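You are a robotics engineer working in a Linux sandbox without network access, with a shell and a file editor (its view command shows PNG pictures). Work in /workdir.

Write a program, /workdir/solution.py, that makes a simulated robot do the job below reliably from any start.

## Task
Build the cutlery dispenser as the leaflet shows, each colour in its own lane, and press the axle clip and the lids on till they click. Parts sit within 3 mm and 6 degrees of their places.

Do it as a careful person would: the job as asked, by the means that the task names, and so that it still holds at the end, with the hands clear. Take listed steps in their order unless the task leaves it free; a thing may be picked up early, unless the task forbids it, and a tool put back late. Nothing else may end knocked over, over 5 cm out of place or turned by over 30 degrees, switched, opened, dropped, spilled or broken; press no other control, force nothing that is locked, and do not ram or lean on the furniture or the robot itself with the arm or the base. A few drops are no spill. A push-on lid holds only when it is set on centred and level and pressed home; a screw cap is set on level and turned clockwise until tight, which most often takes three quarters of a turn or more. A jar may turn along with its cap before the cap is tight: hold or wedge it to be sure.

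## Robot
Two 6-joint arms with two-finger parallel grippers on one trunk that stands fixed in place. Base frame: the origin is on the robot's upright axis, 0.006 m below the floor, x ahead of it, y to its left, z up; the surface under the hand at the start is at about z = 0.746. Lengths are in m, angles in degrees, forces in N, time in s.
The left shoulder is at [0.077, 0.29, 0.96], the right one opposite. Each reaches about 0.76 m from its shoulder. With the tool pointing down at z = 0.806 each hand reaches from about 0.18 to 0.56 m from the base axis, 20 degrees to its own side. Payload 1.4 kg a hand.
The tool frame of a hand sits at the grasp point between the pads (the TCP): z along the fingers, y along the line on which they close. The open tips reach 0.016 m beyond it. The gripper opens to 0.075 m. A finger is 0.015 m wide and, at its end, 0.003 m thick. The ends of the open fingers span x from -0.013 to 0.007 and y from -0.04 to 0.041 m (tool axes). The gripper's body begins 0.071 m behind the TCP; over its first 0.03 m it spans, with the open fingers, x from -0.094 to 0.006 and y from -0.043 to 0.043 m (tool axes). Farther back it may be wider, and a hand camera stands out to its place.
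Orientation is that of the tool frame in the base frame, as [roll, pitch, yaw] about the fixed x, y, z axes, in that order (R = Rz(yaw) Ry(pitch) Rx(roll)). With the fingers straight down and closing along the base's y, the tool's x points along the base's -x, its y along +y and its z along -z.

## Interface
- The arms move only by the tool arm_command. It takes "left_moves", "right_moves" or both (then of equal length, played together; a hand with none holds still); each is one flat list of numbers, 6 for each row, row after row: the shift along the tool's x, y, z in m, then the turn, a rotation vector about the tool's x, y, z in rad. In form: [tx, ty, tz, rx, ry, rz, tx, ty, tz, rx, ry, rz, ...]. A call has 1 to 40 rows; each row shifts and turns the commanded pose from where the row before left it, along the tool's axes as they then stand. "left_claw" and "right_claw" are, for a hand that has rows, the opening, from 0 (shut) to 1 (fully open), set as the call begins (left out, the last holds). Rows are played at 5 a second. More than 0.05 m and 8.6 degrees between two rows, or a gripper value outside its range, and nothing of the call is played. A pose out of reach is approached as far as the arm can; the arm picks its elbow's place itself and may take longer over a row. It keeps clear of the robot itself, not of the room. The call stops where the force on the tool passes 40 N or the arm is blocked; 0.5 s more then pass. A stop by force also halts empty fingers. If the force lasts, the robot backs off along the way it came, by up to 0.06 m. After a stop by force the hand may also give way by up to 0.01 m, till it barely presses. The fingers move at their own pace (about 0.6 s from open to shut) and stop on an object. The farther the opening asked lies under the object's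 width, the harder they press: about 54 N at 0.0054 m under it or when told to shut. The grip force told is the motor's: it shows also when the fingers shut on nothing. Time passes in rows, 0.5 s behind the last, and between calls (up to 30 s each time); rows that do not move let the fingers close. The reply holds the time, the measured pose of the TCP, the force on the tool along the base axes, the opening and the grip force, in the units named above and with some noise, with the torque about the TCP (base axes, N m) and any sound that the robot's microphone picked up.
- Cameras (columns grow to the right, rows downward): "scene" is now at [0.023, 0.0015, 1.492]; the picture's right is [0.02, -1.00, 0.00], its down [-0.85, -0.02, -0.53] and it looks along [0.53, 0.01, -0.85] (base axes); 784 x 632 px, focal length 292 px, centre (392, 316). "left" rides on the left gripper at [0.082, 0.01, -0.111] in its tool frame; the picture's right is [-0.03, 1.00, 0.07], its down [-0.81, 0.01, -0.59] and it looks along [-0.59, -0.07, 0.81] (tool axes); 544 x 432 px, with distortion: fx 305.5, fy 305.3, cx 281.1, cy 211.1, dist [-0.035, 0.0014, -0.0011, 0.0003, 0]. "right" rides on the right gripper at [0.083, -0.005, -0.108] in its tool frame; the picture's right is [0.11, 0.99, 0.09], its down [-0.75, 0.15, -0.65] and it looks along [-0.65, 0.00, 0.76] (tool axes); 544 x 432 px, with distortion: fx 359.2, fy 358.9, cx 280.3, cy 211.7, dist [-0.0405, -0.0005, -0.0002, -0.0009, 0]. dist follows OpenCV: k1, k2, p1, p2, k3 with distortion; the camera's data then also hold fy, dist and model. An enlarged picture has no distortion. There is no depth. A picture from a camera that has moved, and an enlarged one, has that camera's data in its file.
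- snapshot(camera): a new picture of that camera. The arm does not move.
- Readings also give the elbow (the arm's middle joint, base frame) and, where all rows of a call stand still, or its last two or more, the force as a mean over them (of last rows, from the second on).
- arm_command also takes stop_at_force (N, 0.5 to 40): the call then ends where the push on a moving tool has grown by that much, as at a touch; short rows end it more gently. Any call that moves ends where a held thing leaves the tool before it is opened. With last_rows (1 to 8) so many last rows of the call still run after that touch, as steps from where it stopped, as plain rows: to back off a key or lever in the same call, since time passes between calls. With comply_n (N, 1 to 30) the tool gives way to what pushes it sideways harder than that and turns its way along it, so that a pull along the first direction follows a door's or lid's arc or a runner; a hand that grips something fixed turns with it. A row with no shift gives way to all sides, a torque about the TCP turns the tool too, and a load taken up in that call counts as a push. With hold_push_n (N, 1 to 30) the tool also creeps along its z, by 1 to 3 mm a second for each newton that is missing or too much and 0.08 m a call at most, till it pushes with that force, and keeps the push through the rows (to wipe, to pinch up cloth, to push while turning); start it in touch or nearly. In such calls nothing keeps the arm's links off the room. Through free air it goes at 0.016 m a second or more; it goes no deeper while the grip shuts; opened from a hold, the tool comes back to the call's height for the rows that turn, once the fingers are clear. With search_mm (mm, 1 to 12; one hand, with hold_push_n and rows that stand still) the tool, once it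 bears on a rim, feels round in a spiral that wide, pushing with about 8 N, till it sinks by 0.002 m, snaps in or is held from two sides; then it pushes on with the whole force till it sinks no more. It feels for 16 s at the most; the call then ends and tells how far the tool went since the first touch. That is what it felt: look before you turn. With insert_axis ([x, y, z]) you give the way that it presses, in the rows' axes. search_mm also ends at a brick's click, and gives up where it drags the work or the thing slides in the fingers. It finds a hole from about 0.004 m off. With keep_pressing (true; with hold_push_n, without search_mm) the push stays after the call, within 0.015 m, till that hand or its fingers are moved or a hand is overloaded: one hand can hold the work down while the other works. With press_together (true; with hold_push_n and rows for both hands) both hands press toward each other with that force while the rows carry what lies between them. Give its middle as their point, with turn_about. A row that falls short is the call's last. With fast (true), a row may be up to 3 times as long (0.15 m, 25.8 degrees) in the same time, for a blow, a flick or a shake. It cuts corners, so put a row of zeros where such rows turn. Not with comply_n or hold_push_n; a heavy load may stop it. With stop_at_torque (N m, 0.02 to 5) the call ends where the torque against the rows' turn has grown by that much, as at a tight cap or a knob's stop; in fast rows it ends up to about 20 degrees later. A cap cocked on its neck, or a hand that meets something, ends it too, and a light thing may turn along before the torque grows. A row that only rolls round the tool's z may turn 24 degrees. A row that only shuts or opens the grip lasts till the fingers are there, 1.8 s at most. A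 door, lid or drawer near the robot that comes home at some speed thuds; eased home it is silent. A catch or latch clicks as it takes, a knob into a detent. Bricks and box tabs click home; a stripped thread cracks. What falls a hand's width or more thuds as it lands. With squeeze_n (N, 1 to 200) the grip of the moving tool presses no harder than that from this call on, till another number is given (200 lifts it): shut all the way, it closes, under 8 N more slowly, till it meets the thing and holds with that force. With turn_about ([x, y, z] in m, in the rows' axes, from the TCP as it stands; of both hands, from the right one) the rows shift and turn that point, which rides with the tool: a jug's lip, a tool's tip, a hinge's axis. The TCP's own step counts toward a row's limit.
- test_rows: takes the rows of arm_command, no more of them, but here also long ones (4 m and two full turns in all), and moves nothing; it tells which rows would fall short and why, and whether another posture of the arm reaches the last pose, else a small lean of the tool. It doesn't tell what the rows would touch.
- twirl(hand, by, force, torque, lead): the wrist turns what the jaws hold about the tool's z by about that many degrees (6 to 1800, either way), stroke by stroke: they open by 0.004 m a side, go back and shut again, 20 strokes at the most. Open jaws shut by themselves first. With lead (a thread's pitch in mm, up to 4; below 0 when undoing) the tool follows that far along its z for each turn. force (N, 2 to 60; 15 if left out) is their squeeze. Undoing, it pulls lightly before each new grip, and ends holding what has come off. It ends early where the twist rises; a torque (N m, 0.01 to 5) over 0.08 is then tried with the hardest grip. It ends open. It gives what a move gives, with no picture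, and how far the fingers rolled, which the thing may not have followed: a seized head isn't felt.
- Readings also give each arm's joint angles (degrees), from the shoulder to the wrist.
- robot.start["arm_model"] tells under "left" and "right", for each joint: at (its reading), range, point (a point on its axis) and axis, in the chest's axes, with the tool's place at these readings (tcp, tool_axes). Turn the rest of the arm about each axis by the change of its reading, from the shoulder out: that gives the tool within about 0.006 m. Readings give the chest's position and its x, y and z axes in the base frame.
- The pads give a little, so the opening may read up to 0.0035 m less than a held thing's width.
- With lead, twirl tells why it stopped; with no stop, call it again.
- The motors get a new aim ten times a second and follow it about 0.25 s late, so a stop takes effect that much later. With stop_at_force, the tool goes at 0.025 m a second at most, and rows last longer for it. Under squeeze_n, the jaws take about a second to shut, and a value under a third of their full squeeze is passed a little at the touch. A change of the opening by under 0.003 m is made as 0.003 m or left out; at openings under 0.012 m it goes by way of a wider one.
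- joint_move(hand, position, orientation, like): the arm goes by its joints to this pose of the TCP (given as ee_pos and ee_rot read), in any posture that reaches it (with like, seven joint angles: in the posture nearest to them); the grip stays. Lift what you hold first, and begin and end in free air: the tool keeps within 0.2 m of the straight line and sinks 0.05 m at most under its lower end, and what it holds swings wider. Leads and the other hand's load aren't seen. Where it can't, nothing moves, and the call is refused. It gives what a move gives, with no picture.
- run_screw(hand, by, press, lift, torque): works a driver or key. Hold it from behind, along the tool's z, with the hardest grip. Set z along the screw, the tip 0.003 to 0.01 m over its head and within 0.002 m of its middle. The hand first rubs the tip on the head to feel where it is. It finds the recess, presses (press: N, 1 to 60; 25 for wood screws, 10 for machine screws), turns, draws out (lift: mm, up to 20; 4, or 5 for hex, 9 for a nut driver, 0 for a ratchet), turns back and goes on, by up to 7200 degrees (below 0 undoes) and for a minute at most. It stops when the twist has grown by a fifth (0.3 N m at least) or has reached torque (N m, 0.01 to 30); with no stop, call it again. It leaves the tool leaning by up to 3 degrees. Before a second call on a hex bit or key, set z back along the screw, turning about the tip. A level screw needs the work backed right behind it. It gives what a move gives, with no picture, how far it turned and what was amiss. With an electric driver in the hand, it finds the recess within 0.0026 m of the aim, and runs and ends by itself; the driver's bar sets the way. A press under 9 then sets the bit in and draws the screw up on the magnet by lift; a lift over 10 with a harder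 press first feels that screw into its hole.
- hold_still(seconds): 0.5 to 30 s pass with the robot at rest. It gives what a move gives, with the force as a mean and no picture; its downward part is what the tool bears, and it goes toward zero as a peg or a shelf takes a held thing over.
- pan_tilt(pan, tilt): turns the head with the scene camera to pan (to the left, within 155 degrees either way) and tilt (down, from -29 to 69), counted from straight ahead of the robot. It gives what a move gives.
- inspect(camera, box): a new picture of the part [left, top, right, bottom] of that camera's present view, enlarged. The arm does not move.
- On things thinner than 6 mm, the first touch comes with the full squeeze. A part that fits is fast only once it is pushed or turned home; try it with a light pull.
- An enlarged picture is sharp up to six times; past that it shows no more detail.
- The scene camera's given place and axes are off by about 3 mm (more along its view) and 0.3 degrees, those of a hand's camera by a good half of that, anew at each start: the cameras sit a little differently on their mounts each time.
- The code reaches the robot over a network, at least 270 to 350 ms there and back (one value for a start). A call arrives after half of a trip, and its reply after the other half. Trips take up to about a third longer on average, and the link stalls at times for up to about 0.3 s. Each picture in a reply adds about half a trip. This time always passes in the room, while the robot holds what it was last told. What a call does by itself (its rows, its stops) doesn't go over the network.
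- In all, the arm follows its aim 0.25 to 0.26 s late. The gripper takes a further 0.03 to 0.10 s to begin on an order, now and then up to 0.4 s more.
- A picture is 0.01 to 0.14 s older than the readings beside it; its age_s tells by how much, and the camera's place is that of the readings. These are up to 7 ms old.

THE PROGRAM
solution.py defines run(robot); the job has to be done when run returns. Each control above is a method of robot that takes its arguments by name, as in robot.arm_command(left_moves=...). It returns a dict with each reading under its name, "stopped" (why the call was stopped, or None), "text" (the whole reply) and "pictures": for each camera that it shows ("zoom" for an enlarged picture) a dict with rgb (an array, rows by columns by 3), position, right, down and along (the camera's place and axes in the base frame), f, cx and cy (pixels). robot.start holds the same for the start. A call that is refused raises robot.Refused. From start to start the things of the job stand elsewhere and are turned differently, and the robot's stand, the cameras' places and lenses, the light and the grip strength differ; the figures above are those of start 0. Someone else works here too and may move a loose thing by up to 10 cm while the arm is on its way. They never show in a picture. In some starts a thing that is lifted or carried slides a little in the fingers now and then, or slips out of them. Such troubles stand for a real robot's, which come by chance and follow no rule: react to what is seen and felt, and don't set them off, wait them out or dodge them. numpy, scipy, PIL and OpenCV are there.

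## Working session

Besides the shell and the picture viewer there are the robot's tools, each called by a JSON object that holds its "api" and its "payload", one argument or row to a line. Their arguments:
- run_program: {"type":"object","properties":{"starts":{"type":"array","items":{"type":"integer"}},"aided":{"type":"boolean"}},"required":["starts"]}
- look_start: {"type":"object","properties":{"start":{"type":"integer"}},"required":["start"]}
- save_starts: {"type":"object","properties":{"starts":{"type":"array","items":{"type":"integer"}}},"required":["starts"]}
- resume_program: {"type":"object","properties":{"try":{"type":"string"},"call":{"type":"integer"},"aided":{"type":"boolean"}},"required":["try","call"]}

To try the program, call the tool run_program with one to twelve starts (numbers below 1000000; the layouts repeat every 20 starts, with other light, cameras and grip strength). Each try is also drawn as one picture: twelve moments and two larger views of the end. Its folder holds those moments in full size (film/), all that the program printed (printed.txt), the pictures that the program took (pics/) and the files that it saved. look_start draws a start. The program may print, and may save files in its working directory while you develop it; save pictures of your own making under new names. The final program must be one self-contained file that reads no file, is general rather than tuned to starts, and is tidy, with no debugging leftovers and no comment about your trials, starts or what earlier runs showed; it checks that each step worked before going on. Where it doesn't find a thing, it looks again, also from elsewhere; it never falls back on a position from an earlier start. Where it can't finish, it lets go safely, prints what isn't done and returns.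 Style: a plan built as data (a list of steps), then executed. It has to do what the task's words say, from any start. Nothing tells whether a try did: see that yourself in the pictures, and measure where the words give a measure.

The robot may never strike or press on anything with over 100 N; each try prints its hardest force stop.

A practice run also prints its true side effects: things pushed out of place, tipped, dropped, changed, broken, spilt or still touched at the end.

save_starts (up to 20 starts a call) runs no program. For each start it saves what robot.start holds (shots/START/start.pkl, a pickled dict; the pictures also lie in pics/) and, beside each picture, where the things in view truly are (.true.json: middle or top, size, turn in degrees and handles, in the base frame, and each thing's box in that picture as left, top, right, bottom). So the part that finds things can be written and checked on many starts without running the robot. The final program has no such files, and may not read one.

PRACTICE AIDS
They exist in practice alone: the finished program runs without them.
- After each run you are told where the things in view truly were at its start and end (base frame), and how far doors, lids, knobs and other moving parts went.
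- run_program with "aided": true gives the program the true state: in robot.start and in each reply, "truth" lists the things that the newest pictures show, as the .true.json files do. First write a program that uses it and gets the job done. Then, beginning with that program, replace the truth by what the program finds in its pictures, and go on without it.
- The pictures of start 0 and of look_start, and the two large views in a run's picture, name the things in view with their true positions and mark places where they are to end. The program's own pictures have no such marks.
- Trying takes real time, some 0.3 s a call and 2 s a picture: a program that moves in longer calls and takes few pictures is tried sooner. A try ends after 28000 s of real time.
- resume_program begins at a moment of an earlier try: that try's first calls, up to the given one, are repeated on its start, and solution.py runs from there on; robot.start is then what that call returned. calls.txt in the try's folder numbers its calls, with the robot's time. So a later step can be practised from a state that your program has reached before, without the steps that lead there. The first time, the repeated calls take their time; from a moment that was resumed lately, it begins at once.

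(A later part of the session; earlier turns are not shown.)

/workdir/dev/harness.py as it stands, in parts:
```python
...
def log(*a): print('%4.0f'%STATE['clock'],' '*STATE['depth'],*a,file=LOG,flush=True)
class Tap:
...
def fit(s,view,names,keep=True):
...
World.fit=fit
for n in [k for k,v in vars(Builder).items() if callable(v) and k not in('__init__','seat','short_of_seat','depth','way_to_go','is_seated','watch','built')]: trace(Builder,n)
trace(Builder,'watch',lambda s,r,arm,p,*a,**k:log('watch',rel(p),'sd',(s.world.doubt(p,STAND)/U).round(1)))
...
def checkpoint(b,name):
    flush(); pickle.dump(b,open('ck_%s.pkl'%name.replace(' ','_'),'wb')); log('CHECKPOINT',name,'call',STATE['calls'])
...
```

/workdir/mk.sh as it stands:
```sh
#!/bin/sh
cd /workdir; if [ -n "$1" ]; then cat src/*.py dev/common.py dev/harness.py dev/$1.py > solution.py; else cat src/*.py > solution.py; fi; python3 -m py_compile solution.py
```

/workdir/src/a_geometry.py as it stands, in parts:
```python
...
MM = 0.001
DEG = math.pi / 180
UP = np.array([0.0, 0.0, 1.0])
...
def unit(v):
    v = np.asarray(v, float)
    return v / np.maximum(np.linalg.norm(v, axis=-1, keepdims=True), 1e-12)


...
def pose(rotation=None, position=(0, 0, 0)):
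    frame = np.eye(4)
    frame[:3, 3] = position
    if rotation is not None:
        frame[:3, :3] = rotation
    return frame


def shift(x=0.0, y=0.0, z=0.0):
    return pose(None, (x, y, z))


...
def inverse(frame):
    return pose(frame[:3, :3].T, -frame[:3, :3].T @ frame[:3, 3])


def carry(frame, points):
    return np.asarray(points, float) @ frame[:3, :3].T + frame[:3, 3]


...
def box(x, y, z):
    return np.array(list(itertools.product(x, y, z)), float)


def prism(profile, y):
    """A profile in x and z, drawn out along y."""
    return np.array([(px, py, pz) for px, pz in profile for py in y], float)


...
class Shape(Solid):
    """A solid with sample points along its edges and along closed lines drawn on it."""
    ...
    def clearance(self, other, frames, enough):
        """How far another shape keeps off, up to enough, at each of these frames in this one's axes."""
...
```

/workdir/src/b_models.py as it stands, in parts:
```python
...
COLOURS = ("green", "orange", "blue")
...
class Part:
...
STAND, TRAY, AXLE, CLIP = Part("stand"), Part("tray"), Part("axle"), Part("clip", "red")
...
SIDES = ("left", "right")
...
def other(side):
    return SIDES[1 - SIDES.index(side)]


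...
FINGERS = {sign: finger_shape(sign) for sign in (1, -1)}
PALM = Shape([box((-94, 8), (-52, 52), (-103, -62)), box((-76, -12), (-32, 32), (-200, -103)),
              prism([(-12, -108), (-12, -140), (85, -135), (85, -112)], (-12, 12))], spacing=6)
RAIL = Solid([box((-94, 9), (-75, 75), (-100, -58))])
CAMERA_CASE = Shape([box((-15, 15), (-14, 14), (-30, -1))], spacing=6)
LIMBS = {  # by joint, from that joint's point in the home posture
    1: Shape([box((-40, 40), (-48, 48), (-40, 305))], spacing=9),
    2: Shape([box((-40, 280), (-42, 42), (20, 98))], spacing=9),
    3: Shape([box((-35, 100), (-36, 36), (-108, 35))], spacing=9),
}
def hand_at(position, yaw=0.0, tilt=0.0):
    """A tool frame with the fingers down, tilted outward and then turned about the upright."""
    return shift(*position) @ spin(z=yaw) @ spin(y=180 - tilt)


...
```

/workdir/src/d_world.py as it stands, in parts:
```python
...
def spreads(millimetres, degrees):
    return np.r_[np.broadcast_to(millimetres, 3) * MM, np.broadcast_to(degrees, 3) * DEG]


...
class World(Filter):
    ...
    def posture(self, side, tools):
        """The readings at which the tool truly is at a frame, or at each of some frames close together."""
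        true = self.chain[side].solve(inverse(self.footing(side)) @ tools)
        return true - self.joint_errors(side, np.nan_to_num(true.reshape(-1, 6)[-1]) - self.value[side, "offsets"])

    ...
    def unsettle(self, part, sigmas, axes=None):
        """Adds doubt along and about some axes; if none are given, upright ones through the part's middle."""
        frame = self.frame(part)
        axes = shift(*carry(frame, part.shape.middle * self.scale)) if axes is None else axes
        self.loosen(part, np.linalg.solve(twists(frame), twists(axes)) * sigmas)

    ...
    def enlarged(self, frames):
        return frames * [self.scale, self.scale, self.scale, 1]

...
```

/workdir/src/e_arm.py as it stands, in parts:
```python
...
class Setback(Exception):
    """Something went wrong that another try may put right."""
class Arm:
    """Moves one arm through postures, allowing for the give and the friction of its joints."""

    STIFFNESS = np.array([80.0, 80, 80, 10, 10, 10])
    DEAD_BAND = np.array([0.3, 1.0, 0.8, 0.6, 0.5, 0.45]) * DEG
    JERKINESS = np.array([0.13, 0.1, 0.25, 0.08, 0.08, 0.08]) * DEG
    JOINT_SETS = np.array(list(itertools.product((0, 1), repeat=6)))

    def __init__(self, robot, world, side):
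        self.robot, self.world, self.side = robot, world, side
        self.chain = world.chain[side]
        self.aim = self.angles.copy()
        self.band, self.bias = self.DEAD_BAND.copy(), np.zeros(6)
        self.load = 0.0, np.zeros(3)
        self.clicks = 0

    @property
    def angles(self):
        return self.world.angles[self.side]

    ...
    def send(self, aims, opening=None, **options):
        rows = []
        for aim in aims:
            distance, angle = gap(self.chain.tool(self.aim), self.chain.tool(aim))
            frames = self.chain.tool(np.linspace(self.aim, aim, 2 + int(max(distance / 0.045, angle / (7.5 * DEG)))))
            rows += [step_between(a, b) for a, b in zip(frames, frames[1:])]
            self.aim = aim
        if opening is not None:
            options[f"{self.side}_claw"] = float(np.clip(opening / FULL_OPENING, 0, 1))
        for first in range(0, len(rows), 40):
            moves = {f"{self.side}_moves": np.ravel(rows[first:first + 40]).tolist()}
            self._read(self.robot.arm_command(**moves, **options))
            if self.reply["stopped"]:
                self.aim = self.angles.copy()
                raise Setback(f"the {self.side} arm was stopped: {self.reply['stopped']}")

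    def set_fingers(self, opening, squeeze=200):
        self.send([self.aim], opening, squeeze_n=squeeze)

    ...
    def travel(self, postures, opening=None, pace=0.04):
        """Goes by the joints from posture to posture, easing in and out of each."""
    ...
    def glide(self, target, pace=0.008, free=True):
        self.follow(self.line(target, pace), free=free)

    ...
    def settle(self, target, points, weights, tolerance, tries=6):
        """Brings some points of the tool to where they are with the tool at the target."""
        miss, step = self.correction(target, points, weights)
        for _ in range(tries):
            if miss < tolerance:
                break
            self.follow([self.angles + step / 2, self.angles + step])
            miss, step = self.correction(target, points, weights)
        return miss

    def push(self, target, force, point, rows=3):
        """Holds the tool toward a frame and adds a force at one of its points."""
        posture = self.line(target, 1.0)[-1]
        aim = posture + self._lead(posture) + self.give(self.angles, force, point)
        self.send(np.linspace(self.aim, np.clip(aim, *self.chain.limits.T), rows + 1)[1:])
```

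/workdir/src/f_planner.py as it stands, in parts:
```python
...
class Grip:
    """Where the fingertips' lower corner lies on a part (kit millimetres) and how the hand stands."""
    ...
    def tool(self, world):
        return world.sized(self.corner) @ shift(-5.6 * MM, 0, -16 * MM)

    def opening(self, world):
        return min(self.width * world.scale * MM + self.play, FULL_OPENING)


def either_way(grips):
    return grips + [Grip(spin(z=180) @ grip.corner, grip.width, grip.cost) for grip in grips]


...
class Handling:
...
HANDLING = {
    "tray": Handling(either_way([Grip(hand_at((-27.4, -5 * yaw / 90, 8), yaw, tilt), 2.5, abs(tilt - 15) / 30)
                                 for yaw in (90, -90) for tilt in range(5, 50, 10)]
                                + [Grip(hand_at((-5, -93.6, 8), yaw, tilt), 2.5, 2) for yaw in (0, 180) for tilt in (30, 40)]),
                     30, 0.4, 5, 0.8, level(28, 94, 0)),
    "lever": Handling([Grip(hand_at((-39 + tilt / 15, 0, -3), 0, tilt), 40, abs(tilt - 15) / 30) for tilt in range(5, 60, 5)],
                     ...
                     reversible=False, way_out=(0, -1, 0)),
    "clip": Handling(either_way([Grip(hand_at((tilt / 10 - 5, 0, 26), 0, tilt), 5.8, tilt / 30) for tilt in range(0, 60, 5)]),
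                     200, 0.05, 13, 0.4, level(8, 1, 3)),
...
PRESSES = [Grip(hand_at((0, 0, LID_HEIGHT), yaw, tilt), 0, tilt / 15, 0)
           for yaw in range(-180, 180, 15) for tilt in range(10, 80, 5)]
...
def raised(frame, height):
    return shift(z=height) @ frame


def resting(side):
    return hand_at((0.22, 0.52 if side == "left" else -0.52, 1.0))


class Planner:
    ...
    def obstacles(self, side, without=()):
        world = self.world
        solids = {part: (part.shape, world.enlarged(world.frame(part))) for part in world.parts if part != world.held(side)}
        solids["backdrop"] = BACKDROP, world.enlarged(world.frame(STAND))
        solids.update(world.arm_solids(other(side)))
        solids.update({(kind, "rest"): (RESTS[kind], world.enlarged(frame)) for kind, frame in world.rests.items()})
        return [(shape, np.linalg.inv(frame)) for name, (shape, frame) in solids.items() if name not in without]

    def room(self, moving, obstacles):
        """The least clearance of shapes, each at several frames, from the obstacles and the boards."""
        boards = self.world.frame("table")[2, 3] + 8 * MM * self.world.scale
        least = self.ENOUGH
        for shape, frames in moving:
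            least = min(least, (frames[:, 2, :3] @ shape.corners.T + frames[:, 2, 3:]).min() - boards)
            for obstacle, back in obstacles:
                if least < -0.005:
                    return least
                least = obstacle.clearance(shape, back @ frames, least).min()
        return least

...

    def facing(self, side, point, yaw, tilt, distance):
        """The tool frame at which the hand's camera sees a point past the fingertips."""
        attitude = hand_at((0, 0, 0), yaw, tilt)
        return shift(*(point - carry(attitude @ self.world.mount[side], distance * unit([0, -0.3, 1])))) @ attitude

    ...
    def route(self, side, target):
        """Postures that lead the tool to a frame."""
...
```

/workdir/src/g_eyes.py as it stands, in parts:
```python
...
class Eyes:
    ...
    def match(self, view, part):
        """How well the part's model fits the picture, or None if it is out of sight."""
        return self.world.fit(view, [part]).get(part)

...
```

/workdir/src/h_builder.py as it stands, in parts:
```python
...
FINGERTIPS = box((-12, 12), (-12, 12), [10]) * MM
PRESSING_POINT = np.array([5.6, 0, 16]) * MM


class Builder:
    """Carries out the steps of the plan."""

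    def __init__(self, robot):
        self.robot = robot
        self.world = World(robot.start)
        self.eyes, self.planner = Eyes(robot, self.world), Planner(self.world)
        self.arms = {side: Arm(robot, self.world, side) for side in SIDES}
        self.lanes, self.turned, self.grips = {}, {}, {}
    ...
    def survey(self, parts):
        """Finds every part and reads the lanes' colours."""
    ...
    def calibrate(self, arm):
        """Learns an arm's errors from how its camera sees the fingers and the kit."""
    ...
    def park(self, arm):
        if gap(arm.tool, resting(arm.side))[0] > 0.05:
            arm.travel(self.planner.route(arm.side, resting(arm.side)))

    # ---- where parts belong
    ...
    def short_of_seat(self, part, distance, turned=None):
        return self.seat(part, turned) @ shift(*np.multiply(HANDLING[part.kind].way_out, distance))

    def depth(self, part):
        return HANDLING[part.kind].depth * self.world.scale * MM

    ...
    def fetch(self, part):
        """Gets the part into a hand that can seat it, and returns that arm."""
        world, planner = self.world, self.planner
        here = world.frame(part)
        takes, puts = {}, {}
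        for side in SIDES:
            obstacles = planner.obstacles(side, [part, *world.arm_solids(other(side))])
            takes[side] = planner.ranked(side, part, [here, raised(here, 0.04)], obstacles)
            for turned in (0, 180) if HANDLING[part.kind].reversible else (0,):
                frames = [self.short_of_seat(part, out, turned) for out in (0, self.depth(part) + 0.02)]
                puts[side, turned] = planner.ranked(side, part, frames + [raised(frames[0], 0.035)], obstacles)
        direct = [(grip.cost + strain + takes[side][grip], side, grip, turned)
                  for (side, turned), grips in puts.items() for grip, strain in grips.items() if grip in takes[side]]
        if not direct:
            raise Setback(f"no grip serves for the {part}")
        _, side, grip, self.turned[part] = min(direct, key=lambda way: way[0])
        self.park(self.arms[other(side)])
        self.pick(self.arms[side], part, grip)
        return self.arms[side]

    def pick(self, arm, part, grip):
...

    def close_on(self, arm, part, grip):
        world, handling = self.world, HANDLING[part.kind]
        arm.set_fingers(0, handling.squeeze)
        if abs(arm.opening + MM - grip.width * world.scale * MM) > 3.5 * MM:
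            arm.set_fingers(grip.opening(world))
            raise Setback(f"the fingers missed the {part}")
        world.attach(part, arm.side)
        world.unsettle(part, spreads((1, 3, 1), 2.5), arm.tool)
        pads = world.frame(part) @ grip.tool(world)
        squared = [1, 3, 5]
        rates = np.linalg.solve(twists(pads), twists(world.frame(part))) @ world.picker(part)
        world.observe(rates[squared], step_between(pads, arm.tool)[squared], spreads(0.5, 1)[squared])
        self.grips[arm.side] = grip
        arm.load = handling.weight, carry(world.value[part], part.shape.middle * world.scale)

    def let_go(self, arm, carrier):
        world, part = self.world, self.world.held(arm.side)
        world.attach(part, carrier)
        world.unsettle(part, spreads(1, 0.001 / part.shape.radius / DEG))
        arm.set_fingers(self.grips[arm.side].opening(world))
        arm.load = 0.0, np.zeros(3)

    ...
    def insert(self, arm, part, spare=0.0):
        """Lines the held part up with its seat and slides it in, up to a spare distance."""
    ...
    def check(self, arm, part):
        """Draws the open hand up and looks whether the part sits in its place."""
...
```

```bash
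cd /workdir && python3 - <<'EOF'
import re
def sub(path, old, new, n=1):
    s=open(path).read(); assert s.count(old)>=1,(path,old); assert n==0 or s.count(old)==n,(path,old,s.count(old)); open(path,'w').write(s.replace(old,new))
open('dev/ed.py','w').write('''def sub(path, old, new, n=1):
    import glob
    path=glob.glob('/workdir/src/'+path+'_*.py')[0] if len(path)==1 else path
    s=open(path).read(); assert s.count(old)>=1,(path,old); assert n==0 or s.count(old)==n,(path,old,s.count(old)); open(path,'w').write(s.replace(old,new))
def redef(path, name, new, indent='    '):
    """replace a whole def"""
    import glob,re
    path=glob.glob('/workdir/src/'+path+'_*.py')[0] if len(path)==1 else path
    s=open(path).read(); m=list(re.finditer(r'^%sdef %s\\(.*\\n(?:(?:%s[ ]+.*)?\\n)*'%(indent,name,indent),s,re.M)); assert len(m)==1,(name,len(m))
    old=m[0].group(0); tail=old[len(old.rstrip('\\n')):]
    open(path,'w').write(s[:m[0].start()]+(new.strip('\\n')+tail if new else '')+s[m[0].end():])
''')
exec(open('dev/ed.py').read())
sub('b','prism([(-12, -108), (-12, -140), (85, -135), (85, -112)], (-12, 12))','prism([(-12, -108), (-12, -140), (85, -130), (85, -112)], (-8, 8))')
sub('b','CAMERA_CASE = Shape([box((-15, 15), (-14, 14), (-30, -1))], spacing=6)','''CAMERA_CASE = Shape([box((-14, 14), (-13, 13), (-24, 1))], spacing=6)
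PEDESTAL = Shape([box((-100, 178), (-450, 450), (500, 856))]
                 + [box((0, 122), (y - 55, y + 55), (850, 1010)) for y in (-300, 300)], spacing=12)''')
redef('d','arm_solids','''
    def hand_solids(self, side, tool, opening):
        solids = {(side, sign): (shape, tool @ shift(y=sign * opening / 2)) for sign, shape in FINGERS.items()}
        return {**solids, (side, "palm"): (PALM, tool), f"{side} camera": (CAMERA_CASE, tool @ self.mount[side])}

    def arm_solids(self, side, angles=None, opening=None):
        """The arm's shapes by name, each with its frame in one posture or its frames in many."""
        chain = self.chain[side]
        links = self.links(side, self.angles[side] if angles is None else angles)
        solids = self.hand_solids(side, links[..., -1, :, :] @ chain.home_tool,
                                  self.opening[side] if opening is None else opening)
        for joint, shape in LIMBS.items():
            solids[side, "limb", joint] = shape, links[..., joint, :, :] @ shift(*chain.points[joint])
        return solids
''')
sub('e','''            if self.reply["stopped"]:
                self.aim = self.angles.copy()
                raise Setback(f"the {self.side} arm was stopped: {self.reply['stopped']}")''','''            if self.reply["stopped"] or "out of reach" in self.reply["text"]:
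                self.aim = self.angles.copy()
                raise Setback(f"the {self.side} arm was stopped: {self.reply['stopped'] or 'out of reach'}")''')
sub('e','''            if miss < tolerance:
                break
''','''            if miss < tolerance:
                break
            if miss > 0.02:
                raise Setback(f"the {self.side} arm is not where it was sent")
''')
sub('f','''        solids.update(world.arm_solids(other(side)))
''','''        solids["pedestal"] = PEDESTAL, pose()
        solids.update(world.arm_solids(other(side)))
''')
sub('f','''                least = obstacle.clearance(shape, back @ frames, least).min()''','''                if obstacle is not PEDESTAL or shape is not LIMBS[1]:
                    least = obstacle.clearance(shape, back @ frames, least).min()''')
sub('f','''    "clip": Handling(either_way([Grip(hand_at((tilt / 10 - 5, 0, 26), 0, tilt), 5.8, tilt / 30) for tilt in range(0, 60, 5)]),''',
'''    "clip": Handling(either_way([Grip(hand_at((tilt / 10 - 3, 0, 26), 0, tilt), 5.8, tilt / 30) for tilt in range(0, 60, 5)]
                                + [Grip(hand_at((-7.5, 0, 25), 0, tilt), 5.8, 3) for tilt in (50, 55)]),''')
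sub('f','''    def facing(self''','''    def go_together(self, giver, given, taken):
        """Whether two hands have room to hold one part, each at a tool frame and with an opening."""
        solids = self.world.hand_solids(giver, *given).values()
        return all(shape.clearance(theirs, (inverse(frame) @ their_frame)[None], self.ENOUGH)[0] > 0.002
                   for theirs, their_frame in self.world.hand_solids(other(giver), *taken).values()
                   for shape, frame in solids)

    def meeting(self, giver, part, given, grip):
        """The giving tool's frame at which the other hand can take a part over with a grip, if there is one."""
        world, taker = self.world, other(giver)
        inward = -1 if giver == "left" else 1
        tools = np.array([hand_at((x, -0.04 * inward, z), inward * yaw, tilt) for x in (0.32, 0.37) for z in (0.94, 0.99)
                          for yaw in range(0, 150, 10) for tilt in range(0, 100, 10)])
        parts = tools @ inverse(given)
        postures = {giver: [world.posture(giver, tools)],
                    taker: [world.posture(taker, drawn_back(parts @ grip.tool(world), way)) for way in (0, 0.06)]}
        slack = np.min([world.chain[side].slack(angles) for side in SIDES for angles in postures[side]], axis=0)
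        obstacles = self.obstacles(giver, [part, *world.arm_solids(taker)])
        for index in np.argsort(50 * tools[:, 2, 3] - 20 * parts[:, 2, 2] - np.minimum(slack, 20))[:60]:
            moving = [(part.shape, world.enlarged(parts[index:index + 1]))]
            for side in SIDES:
                moving += world.arm_solids(side, np.array(postures[side])[:, index]).values()
            if slack[index] > 5 and self.room(moving, obstacles) > 0.02:
                return tools[index]
        return None

    def facing(self''')
sub('f','''def resting(side):''','''def drawn_back(tool, distance):
    """The tool's frame after it has moved back along the middle of its fingers."""
    return tool @ shift(*distance * unit([-0.2, 0, -1]))


def resting(side):''')
sub('h','''            arm.travel(self.planner.route(arm.side, resting(arm.side)))
''','''            arm.travel(self.planner.route(arm.side, resting(arm.side)))
''')
redef('h','fetch','''
    def ways_to_seat(self, part):
        """The grips that can seat the part, as (cost, side, grip, turn in the seat), the easiest first."""
        ways = []
        for side in SIDES:
            obstacles = self.planner.obstacles(side, [part, *self.world.arm_solids(other(side))])
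            for turned in (0, 180) if HANDLING[part.kind].reversible else (0,):
                frames = [self.short_of_seat(part, out, turned) for out in (0, self.depth(part) + 0.02)]
                ranked = self.planner.ranked(side, part, frames + [raised(frames[0], 0.035)], obstacles)
                ways += [(grip.cost + strain, side, grip, turned) for grip, strain in ranked.items()]
        return sorted(ways, key=first)

    def ways_to_take(self, part):
        """The grips that can pick the part up, as (strain, side, grip), the easiest first."""
        here, ways = self.world.frame(part), []
        for side in SIDES:
            obstacles = self.planner.obstacles(side, [part, *self.world.arm_solids(other(side))])
            ranked = self.planner.ranked(side, part, [here, raised(here, 0.04)], obstacles)
            ways += [(strain, side, grip) for grip, strain in ranked.items()]
        return sorted(ways, key=first)

    def fetch(self, part):
        """Gets the part into a hand that can seat it, if need be by way of the other, and returns that arm."""
        world, planner, takes = self.world, self.planner, self.ways_to_take(part)
        ways = [(cost + strain + (giver != side) * (HANDOVER_COST + given.cost), giver, given, side, grip, turned)
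                for cost, side, grip, turned in self.ways_to_seat(part) for strain, giver, given in takes
                if giver != side or given is grip]
        for _, giver, given, side, grip, self.turned[part] in sorted(ways, key=first):
            if giver == side or (planner.go_together(giver, given.hand(world), grip.hand(world))
                                 and planner.meeting(giver, part, given.tool(world), grip) is not None):
                self.park(self.arms[other(giver)])
                self.pick(self.arms[giver], part, given)
                if giver != side:
                    self.hand_over(self.arms[giver], self.arms[side], part, grip)
                return self.arms[side]
        raise Setback(f"no grip serves for the {part}")
''')
sub('h','''    def close_on(self''','''    def hand_over(self, giver, taker, part, grip):
        world, planner = self.world, self.planner

        def target(distance):
            return drawn_back(world.frame(part) @ grip.tool(world), distance)

        meeting = planner.meeting(giver.side, part, inverse(world.value[part]), grip)
        if meeting is None:
            raise Setback("the hands cannot meet")
        giver.travel(planner.route(giver.side, meeting), pace=0.025)
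        taker.travel(planner.route(taker.side, target(0.05)), grip.opening(world))
        for distance in (0.025, 0.004, 0):
            for arm in (giver, taker):
                self.eyes.match(self.eyes.view(arm.side), part)
            if distance:
                taker.glide(target(distance))
        taker.settle(target(0), FINGERTIPS, np.eye(3), MM)
        self.close_on(taker, part, grip)
        giver.set_fingers(self.grips[giver.side].opening(world))
        giver.load = Arm.EMPTY
        giver.glide(drawn_back(giver.tool, 0.05))
        self.park(giver)

    def close_on(self''')
sub('h','''        arm.load = 0.0, np.zeros(3)''','''        arm.load = Arm.EMPTY''')
sub('e','''        self.load = 0.0, np.zeros(3)''','''        self.load = self.EMPTY''')
sub('e','''repeat=6)))
''','''repeat=6)))
    EMPTY = 0.0, np.zeros(3)
''')
sub('f','''FULL_OPENING)

''','''FULL_OPENING)

    def hand(self, world):
        return self.tool(world), self.opening(world)

''')
sub('h','''class Builder:''','''def first(entry):
    return entry[0]


class Builder:''')
sub('h','''PRESSING_POINT = np.array([5.6, 0, 16]) * MM
''','''PRESSING_POINT = np.array([5.6, 0, 16]) * MM
HANDOVER_COST = 1.5
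''')
open('src/h_builder.py','a').write('''
    # ---- pressing

    def bear_down(self, arm, target, point):
        """Presses harder and harder until there is a click, and tells whether there was one."""
        clicks = arm.clicks
        for force in (4, 9, 14, 19, 24, 28, 32):
            arm.push(target, -force * UP, point)
            if arm.clicks > clicks:
                break
        arm.push(arm.tool, np.zeros(3), point, rows=6)
        return arm.clicks > clicks

    def snap_on(self, part):
        world, arm = self.world, self.fetch(part)
        self.insert(arm, part, 0.008)
        self.bear_down(arm, self.seat(part) @ inverse(world.value[part]), carry(world.value[part], [0, 0, 0.01]))
        self.let_go(arm, STAND)
        self.check(arm, part)

    def set_on(self, part):
        arm = self.fetch(part)
        self.insert(arm, part, 0.005)
        self.let_go(arm, Part("magazine", part.colour))
        arm.glide(raised(arm.tool, 0.035))
        self.eyes.match(self.eyes.view(arm.side), part)

    def press_on(self, part):
        world, planner, seat = self.world, self.planner, self.seat(part)
        ways = []
        for side in SIDES:
            obstacles = planner.obstacles(side, [part, *world.arm_solids(other(side))])
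            ranked = planner.ranked(side, part, [seat, raised(seat, 0.035)], obstacles, PRESSES)
            ways += [(grip.cost + strain, side, grip) for grip, strain in ranked.items()]
        _, side, grip = min(ways, key=first)
        arm = self.arms[side]
        self.park(self.arms[other(side)])
        arm.travel(planner.route(side, raised(world.frame(part), 0.025) @ grip.tool(world)))
        arm.set_fingers(0.02)
        view = self.eyes.view(side)
        world.fit(view, [known for known in world.parts if known != part])
        self.eyes.match(view, part)
        arm.glide(raised(world.frame(part), 0.003) @ grip.tool(world))
        self.bear_down(arm, self.seat(part) @ grip.tool(world), PRESSING_POINT)
        world.unsettle(part, spreads((1, 1, 4), 1))
        self.check(arm, part)
''')
sub('dev/harness.py',"'watch','built')","'watch','built','ways_to_seat','ways_to_take')")
EOF
cat > dev/try1.py <<'EOF'
def run(robot):
    os.makedirs('v',exist_ok=True); robot=Tap(robot); b=STATE['b']=Builder(robot)
    b.survey([Part(k,c) for k in('magazine','lid','lever') for c in COLOURS]+[TRAY,AXLE,CLIP]); log(b.lanes,b.world.scale,len(b.world.parts))
    for a in b.arms.values(): b.calibrate(a); log(b.world.value[a.side,'offsets']/DEG,b.world.scale)
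    steps=[('put_in',p) for p in [TRAY]+[Part('lever',c) for c in COLOURS]+[AXLE]]+[('snap_on',CLIP)]+[('put_in',Part('magazine',c)) for c in COLOURS[::-1]]+[(a,Part('lid',c)) for c in COLOURS for a in('set_on','press_on')]
    for a,p in steps:
        checkpoint(b,a+'_'+str(p))
        try: getattr(b,a)(p)
        except Setback as e: log('SETBACK',e); print(e); break
    checkpoint(b,'end')
EOF
./mk.sh try1
```

```text
(no output)
```

{"api": "run_program", "payload": {
  "starts": [22,20,27],
  "aided": true
}}

```text
start 22: the program ran to its end; ended at 352 s after 237 calls; force stops 0; side effects: dispenser stand is still touched; dispenser lever green is still touched; picture: runs/015_start22/film.png
truly, at the start (base frame, m): dispenser stand middle [0.554, 0.014, 0.772], turned -81.0 degrees; catch tray middle [0.342, -0.284, 0.752], turned 87.0 degrees; green lever middle [0.356, 0.379, 0.758], turned -100.0 degrees; green magazine middle [0.535, 0.222, 0.798], turned -60.0 degrees; orange lever middle [0.375, 0.195, 0.758], turned -84.0 degrees; orange magazine middle [0.517, 0.383, 0.798], turned -74.0 degrees; blue lever middle [0.365, 0.255, 0.758], turned -74.0 degrees; blue magazine middle [0.523, 0.303, 0.798], turned -70.0 degrees; lever axle middle [0.408, -0.317, 0.758], turned 177.0 degrees; green magazine lid middle [0.547, -0.323, 0.749], turned -84.0 degrees; orange magazine lid middle [0.536, -0.247, 0.749], turned 99.0 degrees; blue magazine lid middle [0.543, -0.415, 0.749], turned 89.0 degrees; axle clip middle [0.337, -0.405, 0.763], turned 97.0 degrees; axle board middle [0.474, -0.32, 0.746], turned -93.0 degrees; magazine board middle [0.479, 0.29, 0.74], turned -84.0 degrees
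truly, at the end (base frame, m): dispenser stand middle [0.554, 0.014, 0.772], turned -81.0 degrees; catch tray middle [0.44, -0.014, 0.751], turned 99.0 degrees; green lever middle [0.472, 0.055, 0.822], turned -82.0 degrees; green magazine middle [0.535, 0.222, 0.798], turned -60.0 degrees; orange lever middle [0.375, 0.195, 0.758], turned -84.0 degrees; blue lever middle [0.365, 0.255, 0.758], turned -74.0 degrees; blue magazine middle [0.523, 0.303, 0.798], turned -70.0 degrees; lever axle middle [0.408, -0.317, 0.758], turned 177.0 degrees; green magazine lid middle [0.547, -0.323, 0.749], turned -84.0 degrees; orange magazine lid middle [0.536, -0.247, 0.749], turned 99.0 degrees; blue magazine lid middle [0.544, -0.415, 0.749], turned 89.0 degrees; axle clip middle [0.338, -0.405, 0.763], turned 97.0 degrees; magazine board middle [0.479, 0.29, 0.74], turned -84.0 degrees; axle board middle [0.474, -0.32, 0.746], turned -93.0 degrees; cutlery dispenser leaflet middle [0.858, -0.103, 0.864], turned -102.0 degrees
the green lever does not go in

start 20: the program crashed; ended at 38 s after 23 calls; force stops 0; side effects: none; picture: runs/015_start20/film.png
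truly, at the start (base frame, m): dispenser stand middle [0.579, -0.052, 0.784], turned -93.0 degrees; catch tray middle [0.344, -0.275, 0.765], turned 91.0 degrees; green lever middle [0.366, 0.265, 0.772], turned -90.0 degrees; green magazine middle [0.535, 0.403, 0.808], turned 76.0 degrees; orange lever middle [0.382, 0.351, 0.772], turned -120.0 degrees; orange magazine middle [0.533, 0.329, 0.808], turned -97.0 degrees; blue lever middle [0.39, 0.439, 0.772], turned -97.0 degrees; blue magazine middle [0.519, 0.236, 0.808], turned 73.0 degrees; lever axle middle [0.406, -0.303, 0.771], turned 0.0 degrees; green magazine lid middle [0.529, -0.303, 0.762], turned -98.0 degrees; orange magazine lid middle [0.522, -0.218, 0.762], turned -91.0 degrees; blue magazine lid middle [0.511, -0.371, 0.762], turned -95.0 degrees; axle clip middle [0.328, -0.403, 0.775], turned 96.0 degrees; axle board middle [0.467, -0.303, 0.759], turned -90.0 degrees; magazine board middle [0.483, 0.328, 0.755], turned -101.0 degrees
truly, at the end (base frame, m): dispenser stand middle [0.579, -0.052, 0.784], turned -93.0 degrees; catch tray middle [0.344, -0.275, 0.765], turned 91.0 degrees; green lever middle [0.366, 0.265, 0.772], turned -90.0 degrees; green magazine middle [0.535, 0.403, 0.808], turned 76.0 degrees; orange lever middle [0.382, 0.351, 0.772], turned -120.0 degrees; orange magazine middle [0.533, 0.329, 0.808], turned -97.0 degrees; blue lever middle [0.39, 0.439, 0.772], turned -97.0 degrees; blue magazine middle [0.519, 0.236, 0.808], turned 73.0 degrees; lever axle middle [0.406, -0.303, 0.771], turned 0.0 degrees; green magazine lid middle [0.529, -0.303, 0.762], turned -98.0 degrees; orange magazine lid middle [0.522, -0.218, 0.762], turned -91.0 degrees; blue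 magazine lid middle [0.511, -0.371, 0.762], turned -95.0 degrees; axle clip middle [0.328, -0.403, 0.775], turned 96.0 degrees; magazine board middle [0.483, 0.328, 0.755], turned -101.0 degrees; axle board middle [0.467, -0.303, 0.759], turned -90.0 degrees
Traceback (most recent call last):
  File "solution.py", line 1830, in run
    for a in b.arms.values(): b.calibrate(a); log(b.world.value[a.side,'offsets']/DEG,b.world.scale)
                              ~~~~~~~~~~~^^^
  File "solution.py", line 1772, in f
    try: r=g(s,*a,**k)
           ~^^^^^^^^^^
  File "solution.py", line 1469, in calibrate
    arm.travel(self.planner.route(side, target))
               ~~~~~~~~~~~~~~~~~~^^^^^^^^^^^^^^
  File "solution.py", line 1332, in route
    raise Setback(f"the {side} arm does not reach")
<run_path>.Setback: the left arm does not reach

start 27: the program ran to its end; ended at 330 s after 212 calls; force stops 0; side effects: dispenser stand is still touched; dispenser lever green is still touched; picture: runs/015_start27/film.png
truly, at the start (base frame, m): dispenser stand middle [0.55, -0.039, 0.787], turned -103.0 degrees; catch tray middle [0.419, -0.266, 0.769], turned 78.0 degrees; green lever middle [0.393, 0.201, 0.774], turned -66.0 degrees; green magazine middle [0.561, 0.381, 0.81], turned 105.0 degrees; orange lever middle [0.379, 0.279, 0.774], turned -69.0 degrees; orange magazine middle [0.563, 0.225, 0.81], turned 115.0 degrees; blue lever middle [0.375, 0.342, 0.774], turned -72.0 degrees; blue magazine middle [0.556, 0.311, 0.81], turned 99.0 degrees; lever axle middle [0.473, -0.305, 0.774], turned 168.0 degrees; green magazine lid middle [0.581, -0.39, 0.766], turned 78.0 degrees; orange magazine lid middle [0.591, -0.318, 0.766],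 turned 73.0 degrees; blue magazine lid middle [0.608, -0.253, 0.766], turned 78.0 degrees; axle clip middle [0.393, -0.388, 0.778], turned 78.0 degrees; magazine board middle [0.498, 0.288, 0.758], turned -79.0 degrees; axle board middle [0.531, -0.318, 0.763], turned -102.0 degrees
truly, at the end (base frame, m): dispenser stand middle [0.55, -0.039, 0.787], turned -103.0 degrees; catch tray middle [0.446, -0.023, 0.768], turned 77.0 degrees; green lever middle [0.498, 0.027, 0.834], turned -103.0 degrees; green magazine middle [0.562, 0.382, 0.81], turned 104.0 degrees; orange magazine middle [0.562, 0.226, 0.81], turned 115.0 degrees; blue magazine middle [0.556, 0.312, 0.81], turned 99.0 degrees; lever axle middle [0.473, -0.305, 0.774], turned 168.0 degrees; green magazine lid middle [0.581, -0.39, 0.766], turned 78.0 degrees; orange magazine lid middle [0.591, -0.318, 0.766], turned 73.0 degrees; blue magazine lid middle [0.608, -0.253, 0.766], turned 78.0 degrees; axle clip middle [0.393, -0.388, 0.778], turned 78.0 degrees; magazine board middle [0.497, 0.29, 0.758], turned -80.0 degrees; axle board middle [0.531, -0.318, 0.763], turned -102.0 degrees; cutlery dispenser leaflet middle [0.901, 0.002, 0.883], turned -112.0 degrees
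the green lever does not go in
```

```bash
cd /workdir && for s in 22 27; do sed -n '/CHECKPOINT put_in_green lever/,$p' runs/015_start$s/log.txt | grep -v 'fit #.. s $' | head -56 | tail -n +4| grep -v '^ *[0-9]*     mv l 2' | cut -c1-170; echo; done
```

```text
 131    park right
 139     mv r 21 dq  err [-0.2  0.6  0.2 -0.2  0.2 -0.5] F [ 2. -2.  1.] 
 139    pick left green lever grip([-38.   0.  -3.] z[ 0.34  0.   -0.94] c0.2)
 142     mv l 12 dq  err [ 0.1 -0.2 -0.2  0.  -0.1  0.3] F [0. 1. 2.] 
 142     fit #39 l stand 0.75/53 d6.8 a0.6, green mag 0.86/68, orange ma 0.73/111, blue maga 0.78/40
 142     fit #39 l green lev 0.86/140 d0.6 a0.4
 145     fit #40 l stand 0.77/49 d0.6 a0.1, green mag 0.84/68, orange ma 0.75/103, blue maga 0.80/37
 145     fit #40 l green lev 0.86/145 d0.2 a0.2
 147     mv l 4 dq [ 0.1  4.1  1.2 -5.3 -0.1 -0.1] err [ 0.1 -0.1 -0.   0.   0.1  0.1] F [0. 1. 1.] 
 147     fit #41 l green lev 0.85/135 d0.5 a0.1
 149      mv l 2 dq [ 0.   0.6  0.  -0.5  0.   0.1] err [-0.1 -0.   0.  -0.3  0.   0.2] F [-1.  1.  2.] 
 150      mv l 2 dq [ 0.   0.   0.  -0.1  0.  -0.1] err [ 0.  -0.   0.  -0.2  0.1  0. ] F [0. 0. 1.] 
 150     settled 0.92
 150     close_on left green lever grip([-38.   0.  -3.] z[ 0.34  0.   -0.94] c0.2)
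 152      fingers (0, 30) 0.0411 26.9
 154     mv l 5 dq  err [-0.1  0.2  0.1  0.5 -0.1 -0. ] F [ 0.  1. -4.] [-57.9 328.7 -13.3  -0.2  -1.9 -19.1]
 154     fit #42 l green lev 0.86/97 d0.3 a0.1
 154   insert left green lever
 162    mv l 31 dq  err [ 0.1  0.6 -0.2  0.2  0.2 -0.3] F [-5.  3. -0.] [ 0.4 -0.4 43.1 -0.5 -0.3  0.2]
 162     fit #43 l stand 0.83/746 d1.7 a0.2, tray 0.89/78
 162     fit #43 l green lev 0.87/97 d0.2 a0.1
 162     fit #44 s stand 0.85/978 d0.1 a0.0, tray 0.77/222
 162    watch [ 0.3 -2.2 43.2 -0.5 -0.4  0.1] sd [1.5 0.5 1.  0.5 0.5 0.6]
 165    mv l 3 dq [-0.1  0.9  1.  -1.5  0.  -0.2] err [ 0.   0.3 -0.1  0.5  0.1  0.2] F [-1. -1.  0.] [ 1.2 -2.3 29.4 -0.5 -0.5 -0.2]
 174    settled 1.50
 174     fit #45 l stand 0.83/695 d1.1 a0.1, tray 0.89/98
 174     fit #45 l green lev 0.86/97 d0.1 a0.1
 174     fit #46 s stand 0.84/939 d0.0 a0.0, tray 0.77/228
 174    watch [ 0.7 -0.7 25.   0.  -0.3 -0. ] sd [1.2 0.4 0.8 0.4 0.4 0.5]
 184    settled 0.59
 184     fit #47 l stand 0.83/692 d0.2 a0.0, tray 0.89/104
 184     fit #47 l green lev 0.87/97 d0.0 a0.0
 184     fit #48 s stand 0.84/925 d0.1 a0.0, tray 0.78/224
 184    watch [-0.3  0.3 24.1  0.2 -0.1  0. ] sd [1.  0.4 0.7 0.4 0.4 0.5]

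 147    park right
 155     mv r 22 dq  err [ 0.2  0.5 -1.  -0.1  0.2 -0. ] F [ 2. -1.  0.] 
 155    pick left green lever grip([-38.   0.  -3.] z[ 0.26  0.   -0.97] c0.0)
 160     mv l 17 dq  err [ 0.3 -0.2  0.1 -0.1  0.3  0.2] F [ 0. -0.  2.] 
 160     fit #43 l orange ma 0.84/57 d3.0 a0.3, blue maga 0.62/37, orange le 0.83/151, blue leve 0.82/118
 160     fit #43 l green lev 0.85/131 d0.3 a0.3
 162     mv l 1 dq [0. 0. 0. 0. 0. 0.] err [ 0.1 -0.1 -0.1  0.2  0.3 -0. ] F [ 1. -1.  2.] 
 162     fit #44 l orange ma 0.83/51 d0.3 a0.0, blue maga 0.48/27, orange le 0.85/153, blue leve 0.81/118
 162     fit #44 l green lev 0.88/129 d0.1 a0.1
 165     mv l 4 dq [ 0.1  2.9  1.5 -4.5  0.3 -0. ] err [-0.   0.  -0.1  0.1 -0.  -0. ] F [-0.  1.  1.] 
 165     fit #45 l green lev 0.84/140 d0.2 a0.2
 167      mv l 2 dq [ 0.   0.5  0.  -0.3  0.   0. ] err [-0.1  0.4 -0.5  0.4 -0.1 -0.1] F [0. 0. 1.] 
 167     settled 0.91
 167     close_on left green lever grip([-38.   0.  -3.] z[ 0.26  0.   -0.97] c0.0)
 169      fingers (0, 30) 0.0371 26.8
 171     mv l 5 dq  err [-0.  -0.1  0.1  0.2 -0.2 -0.1] F [-0.  1. -3.] [-139.6  155.1  -10.5    0.    -0.7   36.8]
 171     fit #46 l green lev 0.81/112 d0.5 a0.5
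 171   insert left green lever
 176    mv l 17 dq  err [-0.2  0.1 -0.1  0.  -0.  -0.2] F [-5.  4. -1.] [-0.6 -1.3 39.   0.  -0.1  0.1]
 176     fit #47 l stand 0.83/606 d2.1 a0.2, tray 0.89/71
 176     fit #47 l green lev 0.78/117 d0.5 a0.3
 176     fit #48 s stand 0.83/1101 d0.1 a0.0, tray 0.81/234
 176     fit #48 s green lev 0.89/40 d0.4 a0.1
 176    watch [ 0.7 -0.1 38.9  0.2 -0.2  0.4] sd [0.9 0.5 0.9 0.6 0.4 0.6]
 179    mv l 2 dq [-0.   0.3  1.1 -1.3 -0.2 -0.2] err [ 0.1 -0.  -0.  -0.1 -0.2  0.1] F [0. 0. 2.] [-0.5  0.4 24.6  0.2  0.1 -0.1]
 181    settled 0.32
 181     fit #49 l stand 0.85/512 d0.6 a0.1, tray 0.89/87
 181     fit #49 l green lev 0.78/115 d0.2 a0.2
 181     fit #50 s stand 0.84/1027 d0.0 a0.0, tray 0.81/275
 181     fit #50 s green lev 0.86/40 d0.2 a0.1
 181    watch [-0.6 -0.2 24.6  0.3  0.   0. ] sd [0.7 0.4 0.7 0.5 0.4 0.5]
 191    settled 1.02
 191     fit #51 l stand 0.83/493 d1.9 a0.2, tray 0.88/98
 191     fit #51 l green lev 0.79/115 d0.1 a0.1
 191     fit #52 s stand 0.85/1019 d0.2 a0.0, tray 0.80/291
 191     fit #52 s green lev 0.89/40 d0.1 a0.0
 191    watch [-1.7  0.4 20.5  0.4  0.   0.1] sd [0.6 0.4 0.6 0.5 0.3 0.5]
 202    settled 2.08
 202     fit #53 l stand 0.84/558 d0.8 a0.1, tray 0.87/76
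 202     fit #53 l green lev 0.80/116 d0.1 a0.1
```

```bash
cd /workdir && awk '$1>=165 && $1<=235' runs/015_start22/log.txt | grep -v 'fit #' | cut -c1-175 | sed 's/  */ /g' | head -40; echo; awk '$1>=179 && $1<=203' runs/015_start27/log.txt | grep -v 'fit #' | sed 's/  */ /g'; grep -n 'fit #' runs/015_start22/log.txt | tail -4 | cut -c1-90
```

```text
 165 mv l 3 dq [-0.1 0.9 1. -1.5 0. -0.2] err [ 0. 0.3 -0.1 0.5 0.1 0.2] F [-1. -1. 0.] [ 1.2 -2.3 29.4 -0.5 -0.5 -0.2]
 167 mv l 2 dq [0. 0.2 0. 0.2 0.1 0.1] err [ 0. 0.1 -0.1 0.2 -0.2 -0.3] F [-1. 1. -1.] [ 0.6 0.1 26.5 0.1 -0.3 0.2]
 168 mv l 2 dq [ 0. 0.1 0. 0. -0.1 -0.1] err [-0. -0. -0.1 -0.1 0.1 -0.1] F [-2. 1. 1.] [-0.6 0.5 24.7 0.2 -0. 0.1]
 170 mv l 2 dq [ 0. -0.1 0. 0. 0. 0. ] err [ 0. -0.2 0.1 -0.3 0. 0.1] F [ 1. -1. -2.] [-1.4 1.1 24.9 0.4 0.2 -0.1]
 171 mv l 2 dq [ 0. 0. 0. -0.2 0. 0. ] err [ 0. 0. -0. -0.3 0. 0.1] F [ 2. -3. -0.] [-1.3 1. 24.9 0.4 0.2 -0.2]
 172 mv l 2 dq [ 0. 0. 0. -0.2 0. 0. ] err [ 0. 0. -0. -0. 0.1 0. ] F [ 2. -2. -2.] [-0.4 -0.1 25.3 0.1 -0. -0.2]
 174 mv l 2 dq [0. 0. 0. 0. 0.1 0.1] err [-0. 0. -0. 0.4 -0.1 0.2] F [ 3. -3. 0.] [ 0.9 -1.2 25.6 -0.1 -0.4 -0.1]
 174 settled 1.50
 174 watch [ 0.7 -0.7 25. 0. -0.3 -0. ] sd [1.2 0.4 0.8 0.4 0.4 0.5]
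 177 mv l 2 dq [0. 0. 0. 0.1 0. 0. ] err [ 0. -0. 0. 0.2 -0. -0. ] F [ 2. -3. 0.] [ 0.6 -0.5 24.6 0.1 -0.2 0. ]
 178 mv l 2 dq [0. 0. 0. 0.1 0. 0. ] err [ 0.1 0.1 -0.2 0.2 0.1 0. ] F [ 3. -2. -1.] [ 0. 0.1 24.1 0.1 -0.1 0. ]
 180 mv l 2 dq [0. 0. 0. 0. 0. 0.1] err [0. 0. 0. 0. 0. 0.1] F [ 3. -3. -1.] [ 0. 0.1 24.1 0.1 -0.1 0. ]
 181 mv l 2 dq [0. 0. 0. 0. 0. 0.1] err [-0.1 0. 0.1 -0.5 -0.1 -0.3] F [ 3. -1. -1.] [-1.2 1.1 24.1 0.3 0.1 0.4]
 182 mv l 2 dq [ 0. 0. 0. -0.2 0. -0.1] err [ 0. 0. -0.2 0.1 0. 0.2] F [ 2. -1. -2.] [-0.3 0.5 24.1 0.2 -0.1 0. ]
 184 mv l 2 dq [ 0. -0.1 0. 0. 0. 0. ] err [-0. -0.3 0.1 -0.1 -0. -0. ] F [ 3. -2. -0.] [-0.3 0.4 24.1 0.2 -0.1 0.1]
 184 settled 0.59
 184 watch [-0.3 0.3 24.1 0.2 -0.1 0. ] sd [1. 0.4 0.7 0.4 0.4 0.5]
 187 mv l 2 dq [ 0. -0.1 0. 0. 0. 0. ] err [ 0. -0.1 -0.1 0.1 0. 0. ] F [ 2. -3. -1.] [-0.2 0.3 24. 0.2 -0.1 0. ]
 188 mv l 2 dq [ 0. -0.1 0. 0. 0. 0. ] err [ 0. -0.2 -0. 0. 0. 0. ] F [ 1. -2. -1.] [-0.2 0.3 24. 0.2 -0.1 0. ]
 190 mv l 2 dq [ 0. -0.1 0. 0. 0. 0. ] err [ 0. -0.1 -0. 0.3 -0. -0. ] F [ 3. -2. -2.] [ 0.6 -0.4 24.3 0. -0.3 0. ]
 191 mv l 2 dq [ 0. -0.1 0. 0.1 0. 0. ] err [ 0. -0. 0.1 0.1 -0. -0. ] F [ 4. -3. -1.] [ 1. -0.6 26.4 -0.1 -0.4 0.1]
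 192 mv l 2 dq [0. 0. 0. 0.1 0. 0.1] err [-0. 0.1 0. -0.3 -0.1 0.2] F [ 2. -1. -2.] [-0.6 0.9 26.6 0.3 -0.1 0.1]
 194 mv l 2 dq [ 0. 0. 0. -0.1 -0.1 0. ] err [ 0. 0.1 -0.2 0.2 0. -0.3] F [ 4. -2. 0.] [ 0.3 -0. 26.9 -0.1 -0.4 0.3]
 194 settled 0.45
 194 watch [ 0.3 0.1 26.8 -0. -0.3 0.3] sd [1. 0.4 0.6 0.3 0.3 0.4]
 197 mv l 4 dq [ 0. 0.9 0. -0.5 -0.1 -0.2] err [ 0. 0.7 -0.1 0.3 0.1 -0. ] F [-1. -1. 2.] [ 1.2 -1.3 21.9 -0.2 -0.3 0.2]
 199 mv l 6 dq err [-0.1 1.7 1.2 -1.3 -0.2 -0.2] F [-2. 0. 9.] [ 4.5 -4.2 17.2 -1. -1.3 0.1]
 201 mv l 5 dq err [ 0. 1.9 0.5 -0.4 -0.1 -0. ] F [-2. 0. 9.] [ 5. -4.5 16. -1.3 -1.6 0. ]
 203 mv l 5 dq err [-0. 1.9 0.4 -0.1 -0.1 0. ] F [-2. 1. 8.] [ 5.3 -4.7 15.5 -1.4 -1.7 -0. ]
 205 mv l 3 dq [-0. 0.7 -0.3 1.1 -0.1 0. ] err [-0. 0.9 -0.1 1.3 -0.1 -0. ] F [-3. 1. 0.] [ 5.3 -4.8 16.1 -1.3 -1.6 -0. ]
 206 mv l 3 dq [-0. 0.7 0. 0.6 -0.1 -0. ] err [-0. 0.8 0.5 0.5 -0.1 0. ] F [-3. 2. 2.] [ 5.4 -4.9 16. -1.1 -1.4 -0. ]
 208 mv l 4 dq [-0. 0.7 0.5 0.1 -0.1 -0. ] err [-0. 1.1 0.5 0.2 -0.1 0. ] F [-1. -0. 3.] [ 5.1 -4.6 15.8 -1.1 -1.4 -0. ]
 208 watch [ 4.8 -5.1 16.8 -1.4 -0.5 0.1] sd [1.3 0.5 0.8 0.4 0.4 0.5]
 211 mv l 2 dq [ 0.1 -0.6 -0.4 1.6 0.4 -0. ] err [-0. 0.1 -0.3 0.1 0.1 0. ] F [-1. 1. -2.] [-0.8 1. 26.1 0. 0.2 0.1]
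 213 mv l 2 dq [ 0. 0. 0. -0.1 0. 0. ] err [ 0. -0.1 0.3 -0.2 -0. -0. ] F [-0. 1. -2.] [ 0.5 -0.2 27.1 -0.2 -0. 0.1]
 214 mv l 2 dq [0. 0.1 0. 0. 0. 0. ] err [-0. 0.1 0. 0.3 -0. -0. ] F [-2. 2. 1.] [ 1.5 -1.1 26.9 -0.4 -0.2 0.1]
 216 mv l 2 dq [0. 0. 0. 0.2 0. 0.1] err [-0. 0. -0. 0.1 -0.1 -0.1] F [-2. 2. -2.] [ 0.3 -0.2 26.6 -0.1 0. 0.2]
 217 mv l 2 dq [ 0. 0.1 0. 0. 0. -0.1] err [ 0. 0.1 0.1 -0.2 0. 0.2] F [-2. 3. 0.] [ 0. 0.1 26.7 0. 0.1 -0. ]
 217 settled 0.18
 217 watch [ 0.2 1.8 25.6 0.2 0.7 0.3] sd [1.1 0.4 0.7 0.4 0.4 0.5]

 179 mv l 2 dq [-0. 0.3 1.1 -1.3 -0.2 -0.2] err [ 0.1 -0. -0. -0.1 -0.2 0.1] F [0. 0. 2.] [-0.5 0.4 24.6 0.2 0.1 -0.1]
 181 mv l 2 dq [ 0. 0. 0. -0.1 0. 0.2] err [-0. -0. 0.1 -0.1 0.1 0.2] F [0. 1. 1.] [-0.3 0.1 24.6 0.2 0. -0.1]
 181 settled 0.32
 181 watch [-0.6 -0.2 24.6 0.3 0. 0. ] sd [0.7 0.4 0.7 0.5 0.4 0.5]
 184 mv l 2 dq [ 0. 0. 0. -0.1 0.1 0. ] err [ 0.1 0. -0.4 0.3 -0. -0.1] F [-1. 0. 0.] [-0.7 0.2 23. 0.3 -0. 0.1]
 185 mv l 2 dq [ 0. 0. 0. -0.1 0. -0. ] err [-0. -0.1 0.1 0.3 -0. 0.1] F [0. 0. 2.] [ 1.7 -0.6 23.5 0.1 -0.5 0.1]
 187 mv l 2 dq [0. 0. 0. 0.2 0. 0. ] err [-0. -0. -0.1 0.1 0. 0.1] F [ 1. -0. 1.] [-0.1 0.1 22.2 0.3 -0.1 -0.1]
 188 mv l 2 dq [ 0. -0.1 0. 0. 0. 0.1] err [ 0. -0. -0.1 -0.3 -0.1 -0. ] F [ 4. -3. -1.] [-1.3 0.9 22.5 0.4 0.1 0. ]
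 190 mv l 2 dq [ 0. 0. 0. -0.2 -0.1 0. ] err [-0.1 -0. -0.2 -0.2 0.1 -0.1] F [ 1. -1. -1.] [-1.7 0.5 21.5 0.4 0.1 0.1]
 191 mv l 2 dq [ 0. -0.1 0. -0.1 0. -0.1] err [ 0.1 -0.2 -0.1 -0. 0. -0.1] F [ 2. -2. -1.] [-0.9 0.2 21.8 0.2 -0.1 0.1]
 191 settled 1.02
 191 watch [-1.7 0.4 20.5 0.4 0. 0.1] sd [0.6 0.4 0.6 0.5 0.3 0.5]
 194 mv l 2 dq [ 0. -0.2 0. -0.1 0. -0.1] err [ 0.1 -0.2 -0.1 0. 0.1 0.1] F [ 3. -2. -1.] [-1.2 0.3 20.9 0.3 -0.1 -0.2]
 196 mv l 2 dq [ 0. -0.2 0. 0. 0. 0.1] err [ 0. -0.4 0.1 -0.1 0.1 0. ] F [ 4. -2. -1.] [-1.2 0. 21.4 0.2 -0.2 -0.2]
 197 mv l 2 dq [ 0. -0.2 0. 0. 0.1 0.1] err [ 0.1 -0.4 0.1 -0.1 -0.1 0.2] F [ 3. -3. -1.] [-0.7 0.2 22.1 0.2 -0.2 -0.1]
 199 mv l 2 dq [ 0. -0.1 0. 0. 0. 0.1] err [-0.1 -0.2 -0. 0. -0.1 -0. ] F [ 1. -1. -2.] [-0.6 0.3 22.6 0.3 -0.3 0.1]
 200 mv l 2 dq [ 0. -0.1 0. 0. 0. 0.1] err [ 0. -0.2 -0. 0. 0. -0.1] F [ 2. -1. -1.] [-0.5 0.3 22.8 0.2 -0.3 0.2]
 202 mv l 2 dq [ 0. -0.1 0. 0. 0. 0. ] err [-0. 0.5 0. 0.1 0. -0.1] F [ 3. -3. -1.] [ 1.5 -0.6 29.4 -0.2 -1.2 0.3]
 202 settled 2.08
 202 watch [ 1.4 -1.1 29. -0.1 -1. 0.3] sd [0.6 0.4 0.6 0.4 0.3 0.5]
346: 351     fit #77 l stand 0.80/586 d2.1 a0.2, tray 0.89/124
347: 351     fit #77 l green lev 0.47/112 d0.0 a0.0
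348: 351     fit #78 s stand 0.84/942 d0.1 a0.0, tray 0.77/239
349: 351     fit #78 s 
```

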